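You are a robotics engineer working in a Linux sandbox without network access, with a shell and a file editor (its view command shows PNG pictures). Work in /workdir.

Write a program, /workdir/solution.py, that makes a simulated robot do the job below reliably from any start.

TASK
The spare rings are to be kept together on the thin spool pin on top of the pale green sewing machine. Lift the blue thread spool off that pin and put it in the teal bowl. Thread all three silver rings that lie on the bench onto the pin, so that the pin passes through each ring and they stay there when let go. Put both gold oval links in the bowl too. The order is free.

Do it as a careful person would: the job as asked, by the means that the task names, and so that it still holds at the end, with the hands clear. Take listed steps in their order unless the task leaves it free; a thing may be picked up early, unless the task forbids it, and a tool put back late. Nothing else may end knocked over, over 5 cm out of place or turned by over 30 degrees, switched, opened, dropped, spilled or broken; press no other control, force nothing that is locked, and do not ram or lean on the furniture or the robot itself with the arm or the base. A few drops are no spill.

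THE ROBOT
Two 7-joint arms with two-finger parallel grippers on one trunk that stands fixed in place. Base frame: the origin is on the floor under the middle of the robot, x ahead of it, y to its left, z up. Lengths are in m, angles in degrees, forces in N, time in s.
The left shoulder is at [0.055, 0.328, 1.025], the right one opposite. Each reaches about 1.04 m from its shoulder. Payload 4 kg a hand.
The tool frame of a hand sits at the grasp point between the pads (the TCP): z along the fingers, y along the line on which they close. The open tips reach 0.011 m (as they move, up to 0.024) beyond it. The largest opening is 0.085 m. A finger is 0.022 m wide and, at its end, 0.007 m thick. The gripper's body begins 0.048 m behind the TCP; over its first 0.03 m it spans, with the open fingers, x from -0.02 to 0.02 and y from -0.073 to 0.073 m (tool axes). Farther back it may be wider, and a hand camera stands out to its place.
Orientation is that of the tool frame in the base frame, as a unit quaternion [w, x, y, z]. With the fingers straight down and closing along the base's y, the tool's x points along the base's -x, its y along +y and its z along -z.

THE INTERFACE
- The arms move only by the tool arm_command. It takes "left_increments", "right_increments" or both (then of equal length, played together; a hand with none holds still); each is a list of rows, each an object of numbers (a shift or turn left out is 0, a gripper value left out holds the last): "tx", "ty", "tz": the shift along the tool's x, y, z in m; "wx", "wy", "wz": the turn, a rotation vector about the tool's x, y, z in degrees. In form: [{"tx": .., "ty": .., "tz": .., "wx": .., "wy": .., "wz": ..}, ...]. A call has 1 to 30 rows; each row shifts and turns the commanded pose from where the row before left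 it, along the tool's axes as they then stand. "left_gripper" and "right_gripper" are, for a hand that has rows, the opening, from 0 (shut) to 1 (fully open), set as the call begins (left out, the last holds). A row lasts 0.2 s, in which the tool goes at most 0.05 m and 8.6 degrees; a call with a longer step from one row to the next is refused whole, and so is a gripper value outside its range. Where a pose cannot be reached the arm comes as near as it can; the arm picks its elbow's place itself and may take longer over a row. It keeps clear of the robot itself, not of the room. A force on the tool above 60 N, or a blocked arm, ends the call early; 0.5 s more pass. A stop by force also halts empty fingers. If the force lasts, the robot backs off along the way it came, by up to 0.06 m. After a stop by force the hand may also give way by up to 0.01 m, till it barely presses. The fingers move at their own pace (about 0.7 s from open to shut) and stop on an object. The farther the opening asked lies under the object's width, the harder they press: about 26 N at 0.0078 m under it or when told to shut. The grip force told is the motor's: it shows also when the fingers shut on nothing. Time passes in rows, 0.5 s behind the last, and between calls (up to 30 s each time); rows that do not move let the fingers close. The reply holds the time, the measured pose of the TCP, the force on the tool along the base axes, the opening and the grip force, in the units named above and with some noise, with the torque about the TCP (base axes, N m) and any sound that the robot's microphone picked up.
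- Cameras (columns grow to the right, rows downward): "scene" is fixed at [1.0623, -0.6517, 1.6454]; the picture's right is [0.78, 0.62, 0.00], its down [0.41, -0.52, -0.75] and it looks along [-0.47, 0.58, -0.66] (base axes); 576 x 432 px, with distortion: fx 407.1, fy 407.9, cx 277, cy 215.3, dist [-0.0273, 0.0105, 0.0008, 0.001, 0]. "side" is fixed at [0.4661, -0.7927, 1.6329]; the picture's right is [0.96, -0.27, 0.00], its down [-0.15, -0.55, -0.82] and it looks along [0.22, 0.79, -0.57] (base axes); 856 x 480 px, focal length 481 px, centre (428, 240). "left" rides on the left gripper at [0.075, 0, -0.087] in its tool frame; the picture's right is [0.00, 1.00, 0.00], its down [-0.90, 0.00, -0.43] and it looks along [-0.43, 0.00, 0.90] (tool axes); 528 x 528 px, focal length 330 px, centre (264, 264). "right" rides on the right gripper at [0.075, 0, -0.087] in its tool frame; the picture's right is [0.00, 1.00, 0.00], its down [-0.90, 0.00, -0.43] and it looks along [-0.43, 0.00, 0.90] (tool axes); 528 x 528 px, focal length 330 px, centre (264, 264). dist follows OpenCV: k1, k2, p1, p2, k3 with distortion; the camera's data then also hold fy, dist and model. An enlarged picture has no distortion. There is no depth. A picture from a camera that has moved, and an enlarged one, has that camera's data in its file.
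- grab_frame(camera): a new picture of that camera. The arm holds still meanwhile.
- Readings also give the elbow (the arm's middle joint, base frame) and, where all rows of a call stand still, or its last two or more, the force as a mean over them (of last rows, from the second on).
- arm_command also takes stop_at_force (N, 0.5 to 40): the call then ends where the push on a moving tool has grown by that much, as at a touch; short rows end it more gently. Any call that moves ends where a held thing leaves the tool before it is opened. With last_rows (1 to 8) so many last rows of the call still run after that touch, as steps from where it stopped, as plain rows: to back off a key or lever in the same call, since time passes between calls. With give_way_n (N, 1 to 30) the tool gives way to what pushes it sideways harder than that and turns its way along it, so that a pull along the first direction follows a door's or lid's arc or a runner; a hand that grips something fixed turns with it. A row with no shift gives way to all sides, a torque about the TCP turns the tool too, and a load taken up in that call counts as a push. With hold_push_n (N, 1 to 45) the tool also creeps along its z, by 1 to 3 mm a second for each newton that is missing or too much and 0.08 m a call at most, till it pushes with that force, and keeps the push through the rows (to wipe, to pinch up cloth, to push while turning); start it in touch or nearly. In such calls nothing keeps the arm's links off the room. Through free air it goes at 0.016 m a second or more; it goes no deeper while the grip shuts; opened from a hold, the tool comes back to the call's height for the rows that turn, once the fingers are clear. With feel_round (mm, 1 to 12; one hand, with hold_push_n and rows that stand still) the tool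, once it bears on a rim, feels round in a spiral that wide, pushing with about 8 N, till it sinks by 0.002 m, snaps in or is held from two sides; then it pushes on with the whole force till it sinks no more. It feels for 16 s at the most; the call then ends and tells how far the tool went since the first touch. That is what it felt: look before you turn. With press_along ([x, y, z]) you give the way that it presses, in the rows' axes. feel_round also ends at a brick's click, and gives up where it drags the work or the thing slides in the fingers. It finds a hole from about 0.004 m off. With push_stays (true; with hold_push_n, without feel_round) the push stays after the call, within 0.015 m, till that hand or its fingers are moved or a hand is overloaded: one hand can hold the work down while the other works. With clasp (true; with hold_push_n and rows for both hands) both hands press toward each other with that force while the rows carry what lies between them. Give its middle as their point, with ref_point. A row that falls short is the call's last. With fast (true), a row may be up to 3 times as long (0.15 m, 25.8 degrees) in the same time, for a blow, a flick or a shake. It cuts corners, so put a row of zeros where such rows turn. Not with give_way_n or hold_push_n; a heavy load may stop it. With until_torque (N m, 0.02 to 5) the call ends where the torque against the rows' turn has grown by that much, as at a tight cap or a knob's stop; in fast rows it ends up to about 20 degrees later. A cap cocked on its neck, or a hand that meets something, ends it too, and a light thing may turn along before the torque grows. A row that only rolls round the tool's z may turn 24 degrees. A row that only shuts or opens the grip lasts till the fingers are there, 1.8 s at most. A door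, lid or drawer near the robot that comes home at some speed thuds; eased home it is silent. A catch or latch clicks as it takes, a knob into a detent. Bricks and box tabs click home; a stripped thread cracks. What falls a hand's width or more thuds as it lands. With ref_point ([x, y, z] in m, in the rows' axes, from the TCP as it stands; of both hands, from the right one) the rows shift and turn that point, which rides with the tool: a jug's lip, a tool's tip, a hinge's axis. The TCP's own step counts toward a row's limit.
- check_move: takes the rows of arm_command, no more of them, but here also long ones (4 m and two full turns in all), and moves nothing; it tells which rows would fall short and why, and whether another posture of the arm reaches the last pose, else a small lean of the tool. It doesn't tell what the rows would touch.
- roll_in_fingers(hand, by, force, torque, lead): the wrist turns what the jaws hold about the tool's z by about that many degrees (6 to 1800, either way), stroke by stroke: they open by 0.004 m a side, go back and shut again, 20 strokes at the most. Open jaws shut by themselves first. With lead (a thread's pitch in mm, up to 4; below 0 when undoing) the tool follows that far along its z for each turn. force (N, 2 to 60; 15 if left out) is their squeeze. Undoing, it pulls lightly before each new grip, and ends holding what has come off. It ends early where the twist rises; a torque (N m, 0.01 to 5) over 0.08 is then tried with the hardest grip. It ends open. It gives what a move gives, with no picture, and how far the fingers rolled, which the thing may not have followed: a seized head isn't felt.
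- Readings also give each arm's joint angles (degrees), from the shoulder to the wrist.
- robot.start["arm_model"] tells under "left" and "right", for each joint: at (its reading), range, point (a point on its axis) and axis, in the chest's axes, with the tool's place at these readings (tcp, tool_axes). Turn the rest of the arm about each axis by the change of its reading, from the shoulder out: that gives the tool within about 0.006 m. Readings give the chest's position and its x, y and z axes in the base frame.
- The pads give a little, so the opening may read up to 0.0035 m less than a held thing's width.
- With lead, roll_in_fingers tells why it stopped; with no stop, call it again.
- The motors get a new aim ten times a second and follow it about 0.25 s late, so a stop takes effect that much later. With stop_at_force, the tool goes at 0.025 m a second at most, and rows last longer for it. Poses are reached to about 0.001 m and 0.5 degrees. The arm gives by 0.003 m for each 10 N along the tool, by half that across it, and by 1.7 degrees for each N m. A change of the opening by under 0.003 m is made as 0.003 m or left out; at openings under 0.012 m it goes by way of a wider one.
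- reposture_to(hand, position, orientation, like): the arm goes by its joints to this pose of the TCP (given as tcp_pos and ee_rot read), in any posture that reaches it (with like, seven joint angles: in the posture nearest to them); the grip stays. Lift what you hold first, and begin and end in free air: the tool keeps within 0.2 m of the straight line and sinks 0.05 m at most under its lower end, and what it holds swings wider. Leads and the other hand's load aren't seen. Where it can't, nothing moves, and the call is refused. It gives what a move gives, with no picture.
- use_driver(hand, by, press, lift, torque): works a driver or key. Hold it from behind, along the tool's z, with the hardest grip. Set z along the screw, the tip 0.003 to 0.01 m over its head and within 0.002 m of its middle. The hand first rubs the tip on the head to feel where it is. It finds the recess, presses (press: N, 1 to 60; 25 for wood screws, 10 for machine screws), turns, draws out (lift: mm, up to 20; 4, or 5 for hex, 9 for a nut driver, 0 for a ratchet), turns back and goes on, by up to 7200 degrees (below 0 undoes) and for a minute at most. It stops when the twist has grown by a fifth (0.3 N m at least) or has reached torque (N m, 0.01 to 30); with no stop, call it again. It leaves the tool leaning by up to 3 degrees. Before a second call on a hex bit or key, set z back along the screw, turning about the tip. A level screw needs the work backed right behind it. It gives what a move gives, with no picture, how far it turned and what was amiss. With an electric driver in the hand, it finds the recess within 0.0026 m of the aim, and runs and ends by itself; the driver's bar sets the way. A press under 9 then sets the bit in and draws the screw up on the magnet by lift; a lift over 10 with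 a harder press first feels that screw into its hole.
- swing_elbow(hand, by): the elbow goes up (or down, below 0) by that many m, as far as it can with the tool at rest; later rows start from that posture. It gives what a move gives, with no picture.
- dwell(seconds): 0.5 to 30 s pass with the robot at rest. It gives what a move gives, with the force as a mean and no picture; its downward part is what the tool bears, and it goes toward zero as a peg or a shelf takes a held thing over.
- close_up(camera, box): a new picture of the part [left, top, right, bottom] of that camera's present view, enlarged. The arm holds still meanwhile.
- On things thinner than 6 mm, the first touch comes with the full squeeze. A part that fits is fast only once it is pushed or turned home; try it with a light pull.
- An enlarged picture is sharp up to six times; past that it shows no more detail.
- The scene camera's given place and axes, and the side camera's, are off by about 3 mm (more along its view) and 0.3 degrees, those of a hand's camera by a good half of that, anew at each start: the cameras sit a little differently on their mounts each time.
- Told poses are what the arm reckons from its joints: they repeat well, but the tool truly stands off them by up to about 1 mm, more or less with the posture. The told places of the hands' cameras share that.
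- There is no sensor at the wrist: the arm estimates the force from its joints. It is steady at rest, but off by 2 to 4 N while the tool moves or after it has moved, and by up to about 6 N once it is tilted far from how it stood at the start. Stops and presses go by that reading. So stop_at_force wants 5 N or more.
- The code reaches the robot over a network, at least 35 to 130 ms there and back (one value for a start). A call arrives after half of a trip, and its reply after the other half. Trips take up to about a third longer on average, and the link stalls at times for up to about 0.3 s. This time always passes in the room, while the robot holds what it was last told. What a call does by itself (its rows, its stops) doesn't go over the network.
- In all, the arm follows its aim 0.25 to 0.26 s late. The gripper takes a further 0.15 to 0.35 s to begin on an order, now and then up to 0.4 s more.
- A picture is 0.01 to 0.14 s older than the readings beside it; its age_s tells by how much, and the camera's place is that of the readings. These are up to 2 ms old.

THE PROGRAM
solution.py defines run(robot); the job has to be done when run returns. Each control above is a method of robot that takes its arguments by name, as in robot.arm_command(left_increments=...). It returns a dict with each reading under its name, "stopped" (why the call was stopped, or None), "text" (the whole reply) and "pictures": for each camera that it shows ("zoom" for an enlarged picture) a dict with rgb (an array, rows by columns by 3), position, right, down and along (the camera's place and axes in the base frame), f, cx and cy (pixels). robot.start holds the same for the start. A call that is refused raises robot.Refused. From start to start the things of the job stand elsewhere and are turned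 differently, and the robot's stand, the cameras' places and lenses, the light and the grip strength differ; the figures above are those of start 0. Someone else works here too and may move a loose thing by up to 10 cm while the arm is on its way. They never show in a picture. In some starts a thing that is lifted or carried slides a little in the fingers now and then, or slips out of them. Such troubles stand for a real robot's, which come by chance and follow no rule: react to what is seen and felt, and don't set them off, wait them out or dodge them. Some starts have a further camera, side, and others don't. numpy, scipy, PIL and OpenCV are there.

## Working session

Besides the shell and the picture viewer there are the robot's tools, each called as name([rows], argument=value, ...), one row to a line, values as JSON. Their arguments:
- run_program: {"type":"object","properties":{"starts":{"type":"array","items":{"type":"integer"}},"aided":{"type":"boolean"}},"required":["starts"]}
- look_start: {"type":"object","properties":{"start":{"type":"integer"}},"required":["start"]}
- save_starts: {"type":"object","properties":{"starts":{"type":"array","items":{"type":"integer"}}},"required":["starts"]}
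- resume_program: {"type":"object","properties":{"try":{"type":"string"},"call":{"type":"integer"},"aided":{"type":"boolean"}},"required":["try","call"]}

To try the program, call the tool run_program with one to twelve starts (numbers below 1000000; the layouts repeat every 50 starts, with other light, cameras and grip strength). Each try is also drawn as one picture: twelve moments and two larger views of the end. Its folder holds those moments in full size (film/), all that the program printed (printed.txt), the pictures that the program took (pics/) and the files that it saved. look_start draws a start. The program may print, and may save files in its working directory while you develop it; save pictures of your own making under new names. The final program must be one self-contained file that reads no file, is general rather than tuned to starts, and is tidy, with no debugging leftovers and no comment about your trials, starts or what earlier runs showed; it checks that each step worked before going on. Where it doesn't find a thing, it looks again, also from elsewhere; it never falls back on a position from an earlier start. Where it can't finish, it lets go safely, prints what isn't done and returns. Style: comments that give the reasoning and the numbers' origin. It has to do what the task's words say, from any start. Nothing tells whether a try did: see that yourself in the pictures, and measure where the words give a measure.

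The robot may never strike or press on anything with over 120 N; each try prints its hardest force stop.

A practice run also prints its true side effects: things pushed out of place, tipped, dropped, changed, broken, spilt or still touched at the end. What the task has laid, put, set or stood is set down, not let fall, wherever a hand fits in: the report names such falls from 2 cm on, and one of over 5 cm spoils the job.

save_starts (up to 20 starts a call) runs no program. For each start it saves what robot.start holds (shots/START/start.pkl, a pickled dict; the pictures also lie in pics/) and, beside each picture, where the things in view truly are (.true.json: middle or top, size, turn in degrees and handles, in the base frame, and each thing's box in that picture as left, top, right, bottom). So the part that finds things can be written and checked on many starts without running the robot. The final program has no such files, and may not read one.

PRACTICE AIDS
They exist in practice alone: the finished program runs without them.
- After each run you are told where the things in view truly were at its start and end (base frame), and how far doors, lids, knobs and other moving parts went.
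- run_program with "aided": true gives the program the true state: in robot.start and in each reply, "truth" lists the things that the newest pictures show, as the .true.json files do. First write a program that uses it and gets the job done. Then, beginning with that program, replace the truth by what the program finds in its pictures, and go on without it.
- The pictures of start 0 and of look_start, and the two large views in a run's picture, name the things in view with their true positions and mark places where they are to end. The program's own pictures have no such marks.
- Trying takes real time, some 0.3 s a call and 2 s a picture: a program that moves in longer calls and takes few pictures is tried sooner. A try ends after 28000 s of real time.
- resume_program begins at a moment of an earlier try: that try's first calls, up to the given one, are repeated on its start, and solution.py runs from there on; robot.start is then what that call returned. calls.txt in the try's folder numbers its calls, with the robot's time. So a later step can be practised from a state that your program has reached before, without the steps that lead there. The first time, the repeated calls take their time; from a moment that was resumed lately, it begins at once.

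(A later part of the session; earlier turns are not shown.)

run_program(starts=[715,716,717,718,719,720,721,723,724,725,726,728])

```text
start 715: the program ran to its end; ended at 277 s after 113 calls; force stops 0; side effects: none; picture: runs/059_start715/film.png
truly, at the start (base frame, m): thread spool middle [0.885, -0.1, 1.092], turned -90.0 degrees; bowl middle [0.617, 0.248, 0.831], turned -100.0 degrees; harness ring middle [0.61, -0.308, 0.803], turned 104.0 degrees; spool pin top [0.885, -0.1, 1.07], turned -90.0 degrees; harness ring middle [0.836, -0.346, 0.803], turned 116.0 degrees; harness ring middle [0.704, -0.286, 0.803], turned -121.0 degrees; hook link middle [0.737, 0.011, 0.802], turned -69.0 degrees; hook link middle [0.589, 0.097, 0.802], turned 115.0 degrees
truly, at the end (base frame, m): thread spool middle [0.625, 0.249, 0.824], turned -6.0 degrees; bowl middle [0.617, 0.248, 0.831], turned -100.0 degrees; harness ring middle [0.884, -0.101, 1.085], turned 148.0 degrees; spool pin top [0.885, -0.1, 1.07], turned -90.0 degrees; harness ring middle [0.883, -0.103, 1.073], turned 133.0 degrees; harness ring middle [0.884, -0.102, 1.079], turned -112.0 degrees; hook link middle [0.602, 0.246, 0.809], turned 95.0 degrees; hook link middle [0.62, 0.25, 0.806], turned -98.0 degrees
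truly, parts that move: sewing machine start button slides from 0 (shut) to 3 (open) mm: -0 at the start, -0 to -0 on the way, -0 at the end; sewing machine hand wheel turns from 0 (shut) to 360 (open) degrees: -0 at the start, -0 to -0 on the way, -0 at the end; ribbon drawer slides from 0 (shut) to 340 (open) mm: 0 at the start, 0 to 0 on the way, 0 at the end; presser foot lifter slides from 0 (shut) to 30 (open) mm: 0.3 at the start, 0.3 to 0.3 on the way, 0.3 at the end; bells drawer slides from 0 (shut) to 120 (open) mm: 0 at the start, 0 to 0 on the way, 0 at the end
Done: spool and links in the bowl, rings on the pin.

start 716: the program ran to its end; ended at 237 s after 101 calls; force stops 0; side effects: none; picture: runs/059_start716/film.png
truly, at the start (base frame, m): thread spool middle [0.885, 0.0, 1.092], turned -90.0 degrees; bowl middle [0.689, 0.312, 0.831], turned -120.0 degrees; harness ring middle [0.877, -0.188, 0.803], turned -177.0 degrees; spool pin top [0.885, 0.0, 1.07], turned -90.0 degrees; harness ring middle [0.819, -0.143, 0.803], turned -9.0 degrees; harness ring middle [0.531, -0.161, 0.803], turned -176.0 degrees; hook link middle [0.634, -0.142, 0.802], turned -63.0 degrees; hook link middle [0.603, 0.094, 0.802], turned 10.0 degrees
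truly, at the end (base frame, m): thread spool middle [0.691, 0.315, 0.828], turned -50.0 degrees; bowl middle [0.689, 0.312, 0.831], turned -120.0 degrees; harness ring middle [0.882, 0.0, 1.085], turned -167.0 degrees; spool pin top [0.885, 0.0, 1.07], turned -90.0 degrees; harness ring middle [0.88, 0.001, 1.079], turned -30.0 degrees; harness ring middle [0.883, 0.001, 1.073], turned -153.0 degrees; hook link middle [0.688, 0.311, 0.806], turned 42.0 degrees; hook link middle [0.688, 0.309, 0.811], turned 43.0 degrees
truly, parts that move: sewing machine start button slides from 0 (shut) to 3 (open) mm: -0 at the start, -0 to -0 on the way, -0 at the end; sewing machine hand wheel turns from 0 (shut) to 360 (open) degrees: -0 at the start, -0 to -0 on the way, -0 at the end; ribbon drawer slides from 0 (shut) to 340 (open) mm: 0 at the start, 0 to 0 on the way, 0 at the end; presser foot lifter slides from 0 (shut) to 30 (open) mm: 0.3 at the start, 0.3 to 0.3 on the way, 0.3 at the end; bells drawer slides from 0 (shut) to 120 (open) mm: 0 at the start, 0 to 0 on the way, 0 at the end
Done: spool and links in the bowl, rings on the pin.

start 717: the program ran to its end; ended at 268 s after 117 calls; force stops 0; side effects: hook link was dropped, not set down; hook link was let fall 6 cm into its place; picture: runs/059_start717/film.png
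truly, at the start (base frame, m): thread spool middle [0.885, -0.1, 1.092], turned -90.0 degrees; bowl middle [0.679, 0.154, 0.831], turned 43.0 degrees; harness ring middle [0.687, 0.0, 0.803], turned -3.0 degrees; spool pin top [0.885, -0.1, 1.07], turned -90.0 degrees; harness ring middle [0.804, -0.311, 0.803], turned 138.0 degrees; harness ring middle [0.694, -0.213, 0.803], turned 3.0 degrees; hook link middle [0.714, -0.295, 0.802], turned -14.0 degrees; hook link middle [0.549, -0.081, 0.802], turned -48.0 degrees
truly, at the end (base frame, m): thread spool middle [0.682, 0.159, 0.828], turned -42.0 degrees; bowl middle [0.679, 0.154, 0.831], turned 43.0 degrees; harness ring middle [0.881, -0.102, 1.073], turned -15.0 degrees; spool pin top [0.885, -0.1, 1.07], turned -90.0 degrees; harness ring middle [0.882, -0.103, 1.085], turned -97.0 degrees; harness ring middle [0.887, -0.103, 1.079], turned 7.0 degrees; hook link middle [0.683, 0.159, 0.806], turned 105.0 degrees; hook link middle [0.674, 0.151, 0.81], turned 43.0 degrees
truly, parts that move: sewing machine start button slides from 0 (shut) to 3 (open) mm: -0 at the start, -0 to -0 on the way, -0 at the end; sewing machine hand wheel turns from 0 (shut) to 360 (open) degrees: -0 at the start, -0 to -0 on the way, -0 at the end; ribbon drawer slides from 0 (shut) to 340 (open) mm: 0 at the start, 0 to 0 on the way, 0 at the end; presser foot lifter slides from 0 (shut) to 30 (open) mm: 0.3 at the start, 0.3 to 0.3 on the way, 0.3 at the end; bells drawer slides from 0 (shut) to 120 (open) mm: 0 at the start, 0 to 0 on the way, 0 at the end
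link: it slipped out of the fingers
link: it is in the bowl, but may have fallen in instead of being set down
ring: it slipped out of the fingers
Done: spool and links in the bowl, rings on the pin.

start 718: the program ran to its end; ended at 264 s after 110 calls; force stops 0; side effects: hook link was let fall 4 cm into its place; picture: runs/059_start718/film.png
truly, at the start (base frame, m): thread spool middle [0.935, 0.0, 1.092], turned -90.0 degrees; bowl middle [0.726, 0.195, 0.831], turned -57.0 degrees; harness ring middle [0.748, -0.045, 0.803], turned 78.0 degrees; spool pin top [0.935, 0.0, 1.07], turned -90.0 degrees; harness ring middle [0.898, -0.294, 0.803], turned 3.0 degrees; harness ring middle [0.768, -0.156, 0.803], turned 101.0 degrees; hook link middle [0.577, -0.106, 0.802], turned 61.0 degrees; hook link middle [0.633, 0.053, 0.802], turned -86.0 degrees
truly, at the end (base frame, m): thread spool middle [0.73, 0.201, 0.828], turned -39.0 degrees; bowl middle [0.726, 0.195, 0.831], turned -57.0 degrees; harness ring middle [0.934, 0.001, 1.073], turned 85.0 degrees; spool pin top [0.935, 0.0, 1.07], turned -90.0 degrees; harness ring middle [0.936, 0.002, 1.085], turned 23.0 degrees; harness ring middle [0.932, -0.001, 1.079], turned 115.0 degrees; hook link middle [0.724, 0.195, 0.806], turned -178.0 degrees; hook link middle [0.723, 0.193, 0.811], turned 51.0 degrees
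truly, parts that move: sewing machine start button slides from 0 (shut) to 3 (open) mm: -0 at the start, -0 to -0 on the way, -0 at the end; sewing machine hand wheel turns from 0 (shut) to 360 (open) degrees: -0 at the start, -0 to -0 on the way, -0 at the end; ribbon drawer slides from 0 (shut) to 340 (open) mm: 0 at the start, 0 to 0 on the way, 0 at the end; presser foot lifter slides from 0 (shut) to 30 (open) mm: 0.3 at the start, 0.3 to 0.3 on the way, 0.3 at the end; bells drawer slides from 0 (shut) to 120 (open) mm: 0 at the start, 0 to 0 on the way, 0 at the end
link: it slipped out of the fingers
link: it is in the bowl, but may have fallen in instead of being set down
Done: spool and links in the bowl, rings on the pin.

start 719: the program ran to its end; ended at 405 s after 168 calls; force stops 0; side effects: none; picture: runs/059_start719/film.png
truly, at the start (base frame, m): thread spool middle [0.885, -0.05, 1.092], turned -90.0 degrees; bowl middle [0.555, 0.217, 0.831], turned 7.0 degrees; harness ring middle [0.64, 0.064, 0.803], turned 46.0 degrees; spool pin top [0.885, -0.05, 1.07], turned -90.0 degrees; harness ring middle [0.712, -0.279, 0.803], turned -42.0 degrees; harness ring middle [0.593, -0.224, 0.803], turned 38.0 degrees; hook link middle [0.665, -0.158, 0.802], turned -27.0 degrees; hook link middle [0.755, -0.021, 0.802], turned -6.0 degrees
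truly, at the end (base frame, m): thread spool middle [0.618, 0.212, 0.828], turned -8.0 degrees; bowl middle [0.62, 0.215, 0.831], turned 9.0 degrees; harness ring middle [0.883, -0.05, 1.085], turned -21.0 degrees; spool pin top [0.885, -0.05, 1.07], turned -90.0 degrees; harness ring middle [0.884, -0.051, 1.073], turned 3.0 degrees; harness ring middle [0.883, -0.05, 1.079], turned 100.0 degrees; hook link middle [0.62, 0.22, 0.811], turned 73.0 degrees; hook link middle [0.622, 0.219, 0.806], turned -105.0 degrees
truly, parts that move: sewing machine start button slides from 0 (shut) to 3 (open) mm: -0 at the start, -0 to -0 on the way, -0 at the end; sewing machine hand wheel turns from 0 (shut) to 360 (open) degrees: -0 at the start, -0 to -0 on the way, -0 at the end; ribbon drawer slides from 0 (shut) to 340 (open) mm: 0 at the start, 0 to 0 on the way, 0 at the end; presser foot lifter slides from 0 (shut) to 30 (open) mm: 0.3 at the start, 0.3 to 0.3 on the way, 0.3 at the end; bells drawer slides from 0 (shut) to 120 (open) mm: 0 at the start, 0 to 0 on the way, 0 at the end
link: it slipped out of the fingers
link: it slipped out of the fingers
ring: it slipped out of the fingers
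ring: it slipped out of the fingers
ring: it slipped out of the fingers
Done: spool and links in the bowl, rings on the pin.

start 720: the program ran to its end; ended at 255 s after 104 calls; force stops 0; side effects: none; picture: runs/059_start720/film.png
truly, at the start (base frame, m): thread spool middle [0.885, 0.0, 1.092], turned -90.0 degrees; bowl middle [0.681, 0.292, 0.831], turned 49.0 degrees; harness ring middle [0.555, -0.189, 0.803], turned 15.0 degrees; spool pin top [0.885, 0.0, 1.07], turned -90.0 degrees; harness ring middle [0.654, -0.116, 0.803], turned -135.0 degrees; harness ring middle [0.58, 0.005, 0.803], turned 42.0 degrees; hook link middle [0.549, -0.119, 0.802], turned -51.0 degrees; hook link middle [0.545, 0.217, 0.802], turned 76.0 degrees
truly, at the end (base frame, m): thread spool middle [0.682, 0.296, 0.828], turned -34.0 degrees; bowl middle [0.681, 0.292, 0.831], turned 49.0 degrees; harness ring middle [0.885, -0.002, 1.073], turned 40.0 degrees; spool pin top [0.885, 0.0, 1.07], turned -90.0 degrees; harness ring middle [0.882, -0.002, 1.079], turned -134.0 degrees; harness ring middle [0.885, -0.001, 1.085], turned 20.0 degrees; hook link middle [0.68, 0.289, 0.806], turned 56.0 degrees; hook link middle [0.679, 0.29, 0.811], turned -147.0 degrees
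truly, parts that move: sewing machine start button slides from 0 (shut) to 3 (open) mm: -0 at the start, -0 to -0 on the way, -0 at the end; presser foot lifter slides from 0 (shut) to 30 (open) mm: 0.3 at the start, 0.3 to 0.3 on the way, 0.3 at the end; sewing machine hand wheel turns from 0 (shut) to 360 (open) degrees: -0 at the start, -0 to -0 on the way, -0 at the end; ribbon drawer slides from 0 (shut) to 340 (open) mm: 0 at the start, 0 to 0 on the way, 0 at the end; bells drawer slides from 0 (shut) to 120 (open) mm: 0 at the start, 0 to 0 on the way, 0 at the end
Done: spool and links in the bowl, rings on the pin.

start 721: the program ran to its end; ended at 279 s after 105 calls; force stops 0; side effects: none; picture: runs/059_start721/film.png
truly, at the start (base frame, m): thread spool middle [0.935, -0.05, 1.092], turned -90.0 degrees; bowl middle [0.616, 0.174, 0.831], turned -41.0 degrees; harness ring middle [0.603, -0.122, 0.803], turned -94.0 degrees; spool pin top [0.935, -0.05, 1.07], turned -90.0 degrees; harness ring middle [0.792, -0.013, 0.803], turned 3.0 degrees; harness ring middle [0.71, -0.26, 0.803], turned 53.0 degrees; hook link middle [0.702, -0.131, 0.802], turned -60.0 degrees; hook link middle [0.798, 0.183, 0.802], turned 12.0 degrees
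truly, at the end (base frame, m): thread spool middle [0.602, 0.177, 0.824], turned -17.0 degrees; bowl middle [0.616, 0.174, 0.831], turned -40.0 degrees; harness ring middle [0.934, -0.051, 1.085], turned -65.0 degrees; spool pin top [0.935, -0.05, 1.07], turned -90.0 degrees; harness ring middle [0.931, -0.051, 1.073], turned -1.0 degrees; harness ring middle [0.934, -0.049, 1.079], turned 64.0 degrees; hook link middle [0.615, 0.17, 0.806], turned 87.0 degrees; hook link middle [0.622, 0.175, 0.811], turned -109.0 degrees
truly, parts that move: sewing machine start button slides from 0 (shut) to 3 (open) mm: -0 at the start, -0 to -0 on the way, -0 at the end; sewing machine hand wheel turns from 0 (shut) to 360 (open) degrees: -0 at the start, -0 to -0 on the way, -0 at the end; ribbon drawer slides from 0 (shut) to 340 (open) mm: 0 at the start, 0 to 0 on the way, 0 at the end; presser foot lifter slides from 0 (shut) to 30 (open) mm: 0.3 at the start, 0.3 to 0.3 on the way, 0.3 at the end; bells drawer slides from 0 (shut) to 120 (open) mm: 0 at the start, 0 to 0 on the way, 0 at the end; snaps drawer slides from 0 (shut) to 120 (open) mm: 0 at the start, 0 to 0 on the way, 0 at the end
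Done: spool and links in the bowl, rings on the pin.

start 723: the program ran to its end; ended at 524 s after 192 calls; force stops 0; side effects: none; picture: runs/059_start723/film.png
truly, at the start (base frame, m): thread spool middle [0.696, 0.555, 1.092], turned -45.0 degrees; bowl middle [0.358, 0.581, 0.831], turned -134.0 degrees; harness ring middle [0.518, 0.545, 0.803], turned 60.0 degrees; spool pin top [0.696, 0.555, 1.07], turned -45.0 degrees; harness ring middle [0.757, 0.378, 0.803], turned -16.0 degrees; harness ring middle [0.641, 0.209, 0.803], turned -28.0 degrees; hook link middle [0.644, 0.438, 0.802], turned 148.0 degrees; hook link middle [0.47, 0.327, 0.802], turned 148.0 degrees; sewing machine start button middle [0.67, 0.493, 0.9], slid to -0.0 (shut 0.0, open 0.003); sewing machine middle [0.626, 0.626, 0.955], turned -45.0 degrees; sewing machine hand wheel middle [0.774, 0.478, 1.02], turned to -0.0 degrees (shut 0.0, open 360.0)
truly, at the end (base frame, m): thread spool middle [0.361, 0.556, 0.833], turned 31.0 degrees; bowl middle [0.358, 0.581, 0.831], turned -134.0 degrees; harness ring middle [0.696, 0.554, 1.073], turned 14.0 degrees; spool pin top [0.697, 0.555, 1.07], turned -45.0 degrees; harness ring middle [0.694, 0.553, 1.085], turned -41.0 degrees; harness ring middle [0.696, 0.555, 1.079], turned 13.0 degrees; hook link middle [0.349, 0.58, 0.809], turned -99.0 degrees; hook link middle [0.361, 0.584, 0.806], turned -76.0 degrees; presser foot lifter middle [0.516, 0.745, 0.922], slid to 0.0003 (shut 0.0, open 0.03); sewing machine middle [0.626, 0.626, 0.955], turned -45.0 degrees; sewing machine start button middle [0.67, 0.493, 0.9], slid to -0.0 (shut 0.0, open 0.003); sewing machine hand wheel middle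 [0.774, 0.478, 1.02], turned to -0.0 degrees (shut 0.0, open 360.0)
truly, parts that move: sewing machine start button slides from 0 (shut) to 3 (open) mm: -0 at the start, -0 to -0 on the way, -0 at the end; sewing machine hand wheel turns from 0 (shut) to 360 (open) degrees: -0 at the start, -0 to -0 on the way, -0 at the end; presser foot lifter slides from 0 (shut) to 30 (open) mm: 0.3 at the start, 0.3 to 0.3 on the way, 0.3 at the end; ribbon drawer slides from 0 (shut) to 340 (open) mm: 0 at the start, 0 to 0 on the way, 0 at the end; bells drawer slides from 0 (shut) to 120 (open) mm: 0 at the start, 0 to 0 on the way, 0 at the end
link: it slipped out of the fingers
link: it slipped out of the fingers
link: it slipped out of the fingers just over its place
Done: spool and links in the bowl, rings on the pin.

start 724: the program ran to its end; ended at 326 s after 124 calls; force stops 0; side effects: none; picture: runs/059_start724/film.png
truly, at the start (base frame, m): thread spool middle [0.935, -0.05, 1.092], turned -90.0 degrees; bowl middle [0.754, 0.105, 0.831], turned 80.0 degrees; harness ring middle [0.703, -0.28, 0.803], turned -23.0 degrees; spool pin top [0.935, -0.05, 1.07], turned -90.0 degrees; harness ring middle [0.587, -0.266, 0.803], turned -155.0 degrees; harness ring middle [0.66, -0.125, 0.803], turned 128.0 degrees; hook link middle [0.589, 0.068, 0.802], turned 66.0 degrees; hook link middle [0.75, -0.021, 0.802], turned -157.0 degrees
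truly, at the end (base frame, m): thread spool middle [0.758, 0.099, 0.828], turned -118.0 degrees; bowl middle [0.754, 0.105, 0.831], turned 80.0 degrees; harness ring middle [0.933, -0.047, 1.079], turned 1.0 degrees; spool pin top [0.935, -0.05, 1.07], turned -90.0 degrees; harness ring middle [0.933, -0.046, 1.073], turned -105.0 degrees; harness ring middle [0.934, -0.048, 1.085], turned 117.0 degrees; hook link middle [0.756, 0.106, 0.806], turned 32.0 degrees; hook link middle [0.76, 0.106, 0.811], turned -132.0 degrees
truly, parts that move: sewing machine start button slides from 0 (shut) to 3 (open) mm: -0 at the start, -0 to -0 on the way, -0 at the end; sewing machine hand wheel turns from 0 (shut) to 360 (open) degrees: -0 at the start, -0 to -0 on the way, -0 at the end; ribbon drawer slides from 0 (shut) to 340 (open) mm: 0 at the start, 0 to 0 on the way, 0 at the end; presser foot lifter slides from 0 (shut) to 30 (open) mm: 0.3 at the start, 0.3 to 0.3 on the way, 0.3 at the end; bells drawer slides from 0 (shut) to 120 (open) mm: 0 at the start, 0 to 0 on the way, 0 at the end
ring: it slipped out of the fingers
Done: spool and links in the bowl, rings on the pin.

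start 725: the program ran to its end; ended at 274 s after 111 calls; force stops 0; side effects: none; picture: runs/059_start725/film.png
truly, at the start (base frame, m): thread spool middle [0.935, -0.05, 1.092], turned -90.0 degrees; bowl middle [0.729, 0.241, 0.831], turned 95.0 degrees; harness ring middle [0.738, -0.066, 0.803], turned 112.0 degrees; spool pin top [0.935, -0.05, 1.07], turned -90.0 degrees; harness ring middle [0.831, -0.193, 0.803], turned -8.0 degrees; harness ring middle [0.604, -0.061, 0.803], turned -126.0 degrees; hook link middle [0.595, 0.028, 0.802], turned -65.0 degrees; hook link middle [0.726, 0.079, 0.802], turned -31.0 degrees
truly, at the end (base frame, m): thread spool middle [0.735, 0.247, 0.828], turned -38.0 degrees; bowl middle [0.729, 0.241, 0.831], turned 95.0 degrees; harness ring middle [0.932, -0.053, 1.073], turned 108.0 degrees; spool pin top [0.935, -0.05, 1.07], turned -90.0 degrees; harness ring middle [0.935, -0.053, 1.079], turned -7.0 degrees; harness ring middle [0.935, -0.052, 1.085], turned -97.0 degrees; hook link middle [0.729, 0.238, 0.811], turned 49.0 degrees; hook link middle [0.727, 0.238, 0.806], turned 52.0 degrees
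truly, parts that move: sewing machine start button slides from 0 (shut) to 3 (open) mm: -0 at the start, -0 to -0 on the way, -0 at the end; sewing machine hand wheel turns from 0 (shut) to 360 (open) degrees: -0 at the start, -0 to -0 on the way, -0 at the end; ribbon drawer slides from 0 (shut) to 340 (open) mm: 0 at the start, 0 to 0 on the way, 0 at the end; presser foot lifter slides from 0 (shut) to 30 (open) mm: 0.3 at the start, 0.3 to 0.3 on the way, 0.3 at the end; bells drawer slides from 0 (shut) to 120 (open) mm: 0 at the start, 0 to 0 on the way, 0 at the end
ring: it is not where it was seen
Done: spool and links in the bowl, rings on the pin.

start 726: the program ran to its end; ended at 249 s after 108 calls; force stops 0; side effects: none; picture: runs/059_start726/film.png
truly, at the start (base frame, m): thread spool middle [0.935, -0.1, 1.092], turned -90.0 degrees; bowl middle [0.742, 0.228, 0.831], turned -9.0 degrees; harness ring middle [0.874, -0.372, 0.803], turned -121.0 degrees; spool pin top [0.935, -0.1, 1.07], turned -90.0 degrees; harness ring middle [0.67, -0.161, 0.803], turned -96.0 degrees; harness ring middle [0.598, -0.075, 0.803], turned 128.0 degrees; hook link middle [0.632, 0.026, 0.802], turned 45.0 degrees; hook link middle [0.775, -0.111, 0.802], turned -153.0 degrees
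truly, at the end (base frame, m): thread spool middle [0.753, 0.232, 0.828], turned -53.0 degrees; bowl middle [0.742, 0.228, 0.831], turned -9.0 degrees; harness ring middle [0.934, -0.101, 1.085], turned -115.0 degrees; spool pin top [0.935, -0.1, 1.07], turned -90.0 degrees; harness ring middle [0.931, -0.102, 1.079], turned -76.0 degrees; harness ring middle [0.932, -0.101, 1.073], turned 149.0 degrees; hook link middle [0.744, 0.226, 0.811], turned 52.0 degrees; hook link middle [0.737, 0.225, 0.806], turned -113.0 degrees
truly, parts that move: sewing machine start button slides from 0 (shut) to 3 (open) mm: -0 at the start, -0 to -0 on the way, -0 at the end; sewing machine hand wheel turns from 0 (shut) to 360 (open) degrees: -0 at the start, -0 to -0 on the way, -0 at the end; ribbon drawer slides from 0 (shut) to 340 (open) mm: 0 at the start, 0 to 0 on the way, 0 at the end; presser foot lifter slides from 0 (shut) to 30 (open) mm: 0.3 at the start, 0.3 to 0.3 on the way, 0.3 at the end; bells drawer slides from 0 (shut) to 120 (open) mm: 0 at the start, 0 to 0 on the way, 0 at the end
Done: spool and links in the bowl, rings on the pin.

start 728: the program ran to its end; ended at 1993 s after 812 calls; force stops 1, the hardest at 84 N; side effects: none; picture: runs/059_start728/film.png
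truly, at the start (base frame, m): thread spool middle [0.661, 0.661, 1.092], turned -45.0 degrees; bowl middle [0.32, 0.769, 0.831], turned 133.0 degrees; harness ring middle [0.496, 0.617, 0.803], turned -138.0 degrees; spool pin top [0.661, 0.661, 1.07], turned -45.0 degrees; harness ring middle [0.556, 0.26, 0.803], turned 8.0 degrees; harness ring middle [0.739, 0.418, 0.803], turned -47.0 degrees; hook link middle [0.428, 0.723, 0.802], turned -43.0 degrees; hook link middle [0.55, 0.53, 0.802], turned -147.0 degrees; presser foot lifter middle [0.481, 0.851, 0.922], slid to 0.0003 (shut 0.0, open 0.03)
truly, at the end (base frame, m): thread spool middle [0.321, 0.771, 0.824], turned 10.0 degrees; bowl middle [0.316, 0.764, 0.831], turned 128.0 degrees; harness ring middle [0.595, 0.477, 0.803], turned -154.0 degrees; spool pin top [0.674, 0.671, 1.07], turned -45.0 degrees; harness ring middle [0.637, 0.35, 0.803], turned 114.0 degrees; harness ring middle [0.913, 0.457, 0.804], turned -45.0 degrees; hook link middle [0.301, 0.761, 0.809], turned -79.0 degrees; hook link middle [0.32, 0.766, 0.806], turned -82.0 degrees; sewing machine middle [0.603, 0.741, 0.955], turned -45.0 degrees; presser foot lifter middle [0.493, 0.859, 0.922], slid to 0.0003 (shut 0.0, open 0.03); sewing machine start button middle [0.647, 0.609, 0.9], slid to -0.0 (shut 0.0, open 0.003); sewing machine hand wheel middle [0.752, 0.594, 1.02], turned to -9.6 degrees (shut 0.0, open 360.0)
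truly, parts that move: presser foot lifter slides from 0 (shut) to 30 (open) mm: 0.3 at the start, 0.3 to 0.3 on the way, 0.3 at the end; sewing machine hand wheel turns from 0 (shut) to 360 (open) degrees: -0 at the start, -9.6 to -0 on the way, -9.6 at the end; sewing machine start button slides from 0 (shut) to 3 (open) mm: -0 at the start, -0 to -0 on the way, -0 at the end; ribbon drawer slides from 0 (shut) to 340 (open) mm: 0 at the start, 0 to 0 on the way, 0 at the end; bells drawer slides from 0 (shut) to 120 (open) mm: 0 at the start, 0 to 0 on the way, 0 at the end; snaps drawer slides from 0 (shut) to 120 (open) mm: 0 at the start, 0 to 0 on the way, 0 at the end; felt drawer slides from 0 (shut) to 340 (open) mm: 0 at the start, 0 to 0 on the way, 0 at the end; button press ram slides from 0 (shut) to 45 (open) mm: -0 at the start, -0 to -0 on the way, -0 at the end
spool: it lies otherwise than was thought
spool: it slipped out of the fingers
ring: it does not pass over the pin
ring: it had to be laid down on the way
ring: it does not pass over the pin
ring: it had to be laid down on the way
ring: it does not pass over the pin
ring: it had to be laid down on the way
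ring: it does not pass over the pin
ring: it had to be laid down on the way
ring: it does not pass over the pin
ring: it had to be laid down on the way
ring: it does not pass over the pin
ring: it had to be laid down on the way
ring: it does not pass over the pin
ring: it had to be laid down on the way
ring: it does not pass over the pin
ring: it had to be laid down on the way
ring: it does not pass over the pin
ring: it had to be laid down on the way
ring: it does not pass over the pin
ring: it had to be laid down on the way
ring: it does not pass over the pin
ring: it had to be laid down on the way
ring: it does not pass over the pin
ring: it had to be laid down on the way
ring: it does not pass over the pin
ring: it had to be laid down on the way
ring: the left arm did not get there (None)
ring: it does not pass over the pin
ring: it had to be laid down on the way
ring: it does not pass over the pin
ring: it had to be laid down on the way
ring: it does not pass over the pin
ring: it had to be laid down on the way
ring: it does not pass over the pin
ring: it had to be laid down on the way
ring: it does not pass over the pin
ring: it had to be laid down on the way
ring: it does not pass over the pin
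ring: it had to be laid down on the way
ring: it does not pass over the pin
it had to be laid down on the way
the left arm did not get there (None)
Not done: 3 ring(s) not on the pin
```

```bash
cd /workdir && ls runs/059_start728 && ls runs/059_start728/pics | wc -l && head -c 9000 runs/059_start728/calls.txt
```

```text
calls.txt
film
film.png
pics
printed.txt
solution.py
490
1 2.1 s arm_command
2 8.2 s reposture_to
3 9.3 s arm_command
4 17.7 s reposture_to
5 20.5 s arm_command
6 20.5 s grab_frame
7 22.1 s arm_command
8 22.2 s grab_frame
9 24.8 s arm_command
10 24.8 s grab_frame
11 28.1 s arm_command
12 31.7 s arm_command
13 31.8 s grab_frame
14 33.5 s arm_command
15 33.6 s grab_frame
16 35.3 s arm_command
17 37.0 s arm_command
18 38.3 s arm_command
19 43.2 s arm_command
20 43.3 s grab_frame
21 46.3 s arm_command
22 47.9 s arm_command
23 49.0 s arm_command
24 50.7 s arm_command
25 50.8 s grab_frame
26 53.2 s arm_command
27 53.3 s grab_frame
28 54.6 s arm_command
29 56.1 s arm_command
30 57.7 s arm_command
31 62.4 s arm_command
32 64.4 s arm_command
33 65.7 s arm_command
34 65.8 s grab_frame
35 68.3 s arm_command
36 73.7 s arm_command
37 73.8 s grab_frame
38 75.6 s arm_command
39 75.6 s grab_frame
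40 77.3 s arm_command
41 78.7 s arm_command
42 79.8 s arm_command
43 83.3 s arm_command
44 83.4 s grab_frame
45 86.4 s arm_command
46 88.2 s arm_command
47 89.4 s arm_command
48 91.2 s arm_command
49 91.2 s grab_frame
50 101.8 s arm_command
51 101.8 s grab_frame
52 108.0 s arm_command
53 108.0 s grab_frame
54 109.7 s arm_command
55 109.8 s grab_frame
56 113.4 s arm_command
57 114.8 s arm_command
58 115.9 s arm_command
59 119.1 s arm_command
60 120.6 s dwell
61 123.6 s arm_command
62 126.4 s arm_command
63 126.5 s grab_frame
64 129.4 s arm_command
65 129.5 s grab_frame
66 133.7 s arm_command
67 133.7 s grab_frame
68 136.9 s arm_command
69 137.0 s grab_frame
70 145.1 s arm_command
71 145.1 s grab_frame
72 146.9 s arm_command
73 147.0 s grab_frame
74 150.3 s arm_command
75 152.2 s arm_command
76 153.4 s arm_command
77 160.8 s arm_command
78 160.8 s grab_frame
79 164.4 s arm_command
80 167.1 s arm_command
81 168.4 s arm_command
82 170.1 s arm_command
83 170.2 s grab_frame
84 173.7 s arm_command
85 173.7 s grab_frame
86 175.5 s arm_command
87 175.6 s grab_frame
88 177.2 s arm_command
89 178.4 s arm_command
90 179.5 s arm_command
91 185.3 s arm_command
92 187.0 s arm_command
93 188.6 s arm_command
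94 193.5 s arm_command
95 195.9 s arm_command
96 197.4 s arm_command
97 199.4 s arm_command
98 202.0 s arm_command
99 204.0 s arm_command
100 213.5 s reposture_to
101 217.5 s arm_command
102 217.5 s grab_frame
103 220.4 s arm_command
104 220.5 s grab_frame
105 222.4 s arm_command
106 222.4 s grab_frame
107 224.9 s arm_command
108 226.4 s arm_command
109 227.6 s arm_command
110 234.0 s arm_command
111 235.7 s arm_command
112 237.2 s arm_command
113 242.3 s arm_command
114 244.6 s arm_command
115 245.8 s arm_command
116 247.8 s arm_command
117 252.5 s arm_command
118 252.6 s grab_frame
119 255.5 s arm_command
120 255.5 s grab_frame
121 257.5 s arm_command
122 257.6 s grab_frame
123 259.4 s arm_command
124 260.9 s arm_command
125 262.1 s arm_command
126 267.3 s arm_command
127 268.7 s arm_command
128 270.3 s arm_command
129 276.3 s arm_command
130 278.6 s arm_command
131 280.0 s arm_command
132 282.1 s arm_command
133 287.0 s arm_command
134 290.9 s reposture_to
135 295.5 s arm_command
136 295.5 s grab_frame
137 297.1 s arm_command
138 297.2 s grab_frame
139 300.6 s arm_command
140 300.6 s grab_frame
141 306.4 s arm_command
142 306.4 s grab_frame
143 309.2 s arm_command
144 309.2 s grab_frame
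145 312.8 s arm_command
146 312.8 s grab_frame
147 316.4 s arm_command
148 316.5 s grab_frame
149 320.9 s arm_command
150 321.0 s grab_frame
151 323.9 s arm_command
152 324.0 s grab_frame
153 327.4 s arm_command
154 327.5 s grab_frame
155 333.5 s arm_command
156 333.5 s grab_frame
157 336.1 s arm_command
158 336.2 s grab_frame
159 337.9 s arm_command
160 339.2 s arm_command
161 340.4 s arm_command
162 345.4 s arm_command
163 351.0 s arm_command
164 352.6 s arm_command
165 354.1 s arm_command
166 360.9 s arm_command
167 363.3 s arm_command
168 364.4 s arm_command
169 367.1 s arm_command
170 372.0 s arm_command
171 387.5 s reposture_to
172 392.3 s arm_command
173 392.4 s grab_frame
174 398.4 s arm_command
175 398.4 s grab_frame
176 401.6 s arm_command
177 401.6 s grab_frame
178 405.9 s arm_command
179 411.5 s reposture_to
180 417.4 s arm_command
181 417.5 s grab_frame
182 420.9 s arm_command
183 420.9 s grab_frame
184 423.6 s arm_command
185 423.6 s grab_frame
186 427.9 s arm_command
187 428.0 s grab_frame
188 434.0 s arm_command
189 438.0 s reposture_to
190 441.6 s arm_command
191 441.7 s grab_frame
192 444.7 s arm_command
193 444.8 s grab_frame
194 450.2 s arm_command
195 450.2 s grab_frame
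196 456.0 s arm_command
197 456.0 s grab_frame
198 458.6 s arm_command
199 458.7 s grab_frame
200 460.4 s arm_command
201 461.8 s arm_command
202 463.1 s arm_command
203 469.5 s arm_command
204 471.2 s arm_command
205 472.9 s arm_command
206 478.7 s arm_command
207 481.0 s arm_command
208 482.2 s arm_command
209 484.1 s arm_command
210 487.5 s arm_command
211 487.6 s grab_frame
212 494.5 s arm_command
213 494.6 s grab_frame
214 496.9 s arm_command
215 497.0 s grab_frame
216 501.3 s arm_command
217 508.8 s reposture_to
218 514.7 s arm_command
219 514.7 s grab_frame
220 518.1 s arm_command
221 518.2 s grab_frame
222 520.8 s arm_command
223 520.9 s grab_frame
224 525.1 s arm_command
225 525.2 s grab_frame
226 531.2 s arm_command
227 535.2 s reposture_to
228 538.9 s arm_command
229 539.0 s grab_frame
230 542.0 s arm_command
231 542.0 s grab_frame
232 546.8 s arm_command
233 546.9 s grab_frame
234 552.4 s arm_command
235 552.4 s grab_frame
236 555.0 s arm_command
237 555.1 s grab_frame
238 556.8 s arm_command
239 558.1 s arm_command
240 559.3 s arm_command
241 564.7 s arm_command
242 566.4 s arm_command
243 567.9 s arm_command
244 573.1 s arm_command
245 575.4 s arm_command
246 576.6 s arm_command
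247 578.5 s arm_command
248 582.1 s arm_command
249 584.8 s arm_command
250 594.0 s reposture_to
251 597.3 s arm_command
252 597.4 s grab_frame
253 599.7 s arm_command
254 599.7 s grab_frame
255 602.9 s arm_command
256 608.0 s arm_command
257 608.1 s grab_frame
258 614.5 s arm_command
259 617.3 s arm_command
260 617.3 s grab_frame
261 620.0 s arm_command
262 620.1 s grab_frame
263 623.3 s arm_command
264 623.4 s grab_frame
265 628.1 s arm_command
266 628.2 s grab_frame
267 632.5 s arm_command
268 632.5 s grab_frame
269 636.6 s arm_command
270 639.9 s reposture_to
271 646.0 s arm_command
272 646.1 s grab_frame
273 652.0 s arm_command
274 653.7 s arm_command
275 653.8 s grab_frame
276 659.8 s arm_command
277 659.9 s grab_frame
278 662.5 s arm_command
279 662.5 s grab_frame
280 664.3 s arm_command
281 666.3 s arm_command
282 667.5 s arm_command
283 674.2 s arm_command
284 675.7 s arm_command
285 677.4 s arm_command
286 682.8 s arm_command
287 685.2 s arm_command
288 686.3 s arm_command
289 688.3 s arm_command
290 691.6 s arm_command
291 693.6 s arm_command
292 702.2 s reposture_to
293 706.2 s arm_command
294 706.2 s grab_frame
295 708.7 s arm_command
296 708.7 s grab_frame
297 712.9 s arm_command
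298 712.9 s grab_frame
299 715.3 s arm_command
300 715.5 s grab_frame
301 719.4 s arm_command
302 719.5 s grab_frame
303 724.1 s arm_command
304 724.1 s grab_frame
305 727.7 s arm_command
306 733.1 s arm_command
307 733.1 s grab_frame
308 739.0 s arm_command
309 743.3 s arm_command
310 743.4 s grab_frame
311 748.4 s arm_command
312 748.4 s grab_frame
313 752.5 s arm_command
314 752.6 s grab_frame
315 756.4 s arm_command
316 756.4 s grab_frame
317 758.5 s arm_command
318 758.5 s grab_frame
319 760.2 s arm_command
320 761.6 s arm_command
321 762.7 s arm_command
322 769.2 s arm_command
323 771.0 s arm_command
324 772.6 s arm_command
325 778.0 s arm_command
326 780.7 s arm_command
327 782.0 s arm_command
328 783.9 s arm_command
329 787.6 s arm_command
330 787.7 s grab_frame
331 789.4 s arm_command
332 789.4 s grab_frame
333 794.2 s arm_command
334 794.2 s grab_frame
335 796.8 s arm_command
336 796.8 s grab_frame
337 800.8 s arm_command
338 800.9 s grab_frame
339 804.9 s arm_command
340 804.9 s grab_frame
341 809.1 s arm_command
342 813.6 s reposture_to
343 819.1 s arm_command
344 819.2 s grab_frame
345 825.9 s arm_command
346 829.7 s arm_command
347 829.7 s grab_frame
348 834.0 s arm_command
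349 834.0 s grab_frame
350 837.3 s arm_command
351 837.4 s grab_frame
352 839.8 s arm_command
353 839.8 s grab_frame
354 841.7 s arm_command
355 841.7 s grab_frame
356 843.5 s arm_command
357 844.8 s arm_command
358 846.0 s arm_command
359 852.1 s arm_command
360 853.7 s arm_command
361 855.3 s arm_command
362 860.8 s arm_command
363 863.4 s arm_command
364 864.5 s arm_command
365 866.5 s arm_command
366 870.1 s arm_command
367 870.1 s grab_frame
368 871.8 s arm_command
369 871.9 s grab_frame
370 876.6 s arm_command
371 876.6 s grab_frame
372 879.1 s arm_command
373 879.1 s grab_frame
374 883.1 s arm_command
375 883.1 s grab_frame
376 887.0 s arm_command
377 887.1 s grab_frame
378 890.5 s arm_command
379 894.9 s reposture_to
380 901.0 s arm_command
381 901.0 s grab_frame
382 907.7 s arm_command
383 912.0 s arm_command
384 912.0 s grab_frame
385 917.1 s arm_command
386 917.1 s grab_frame
3
```

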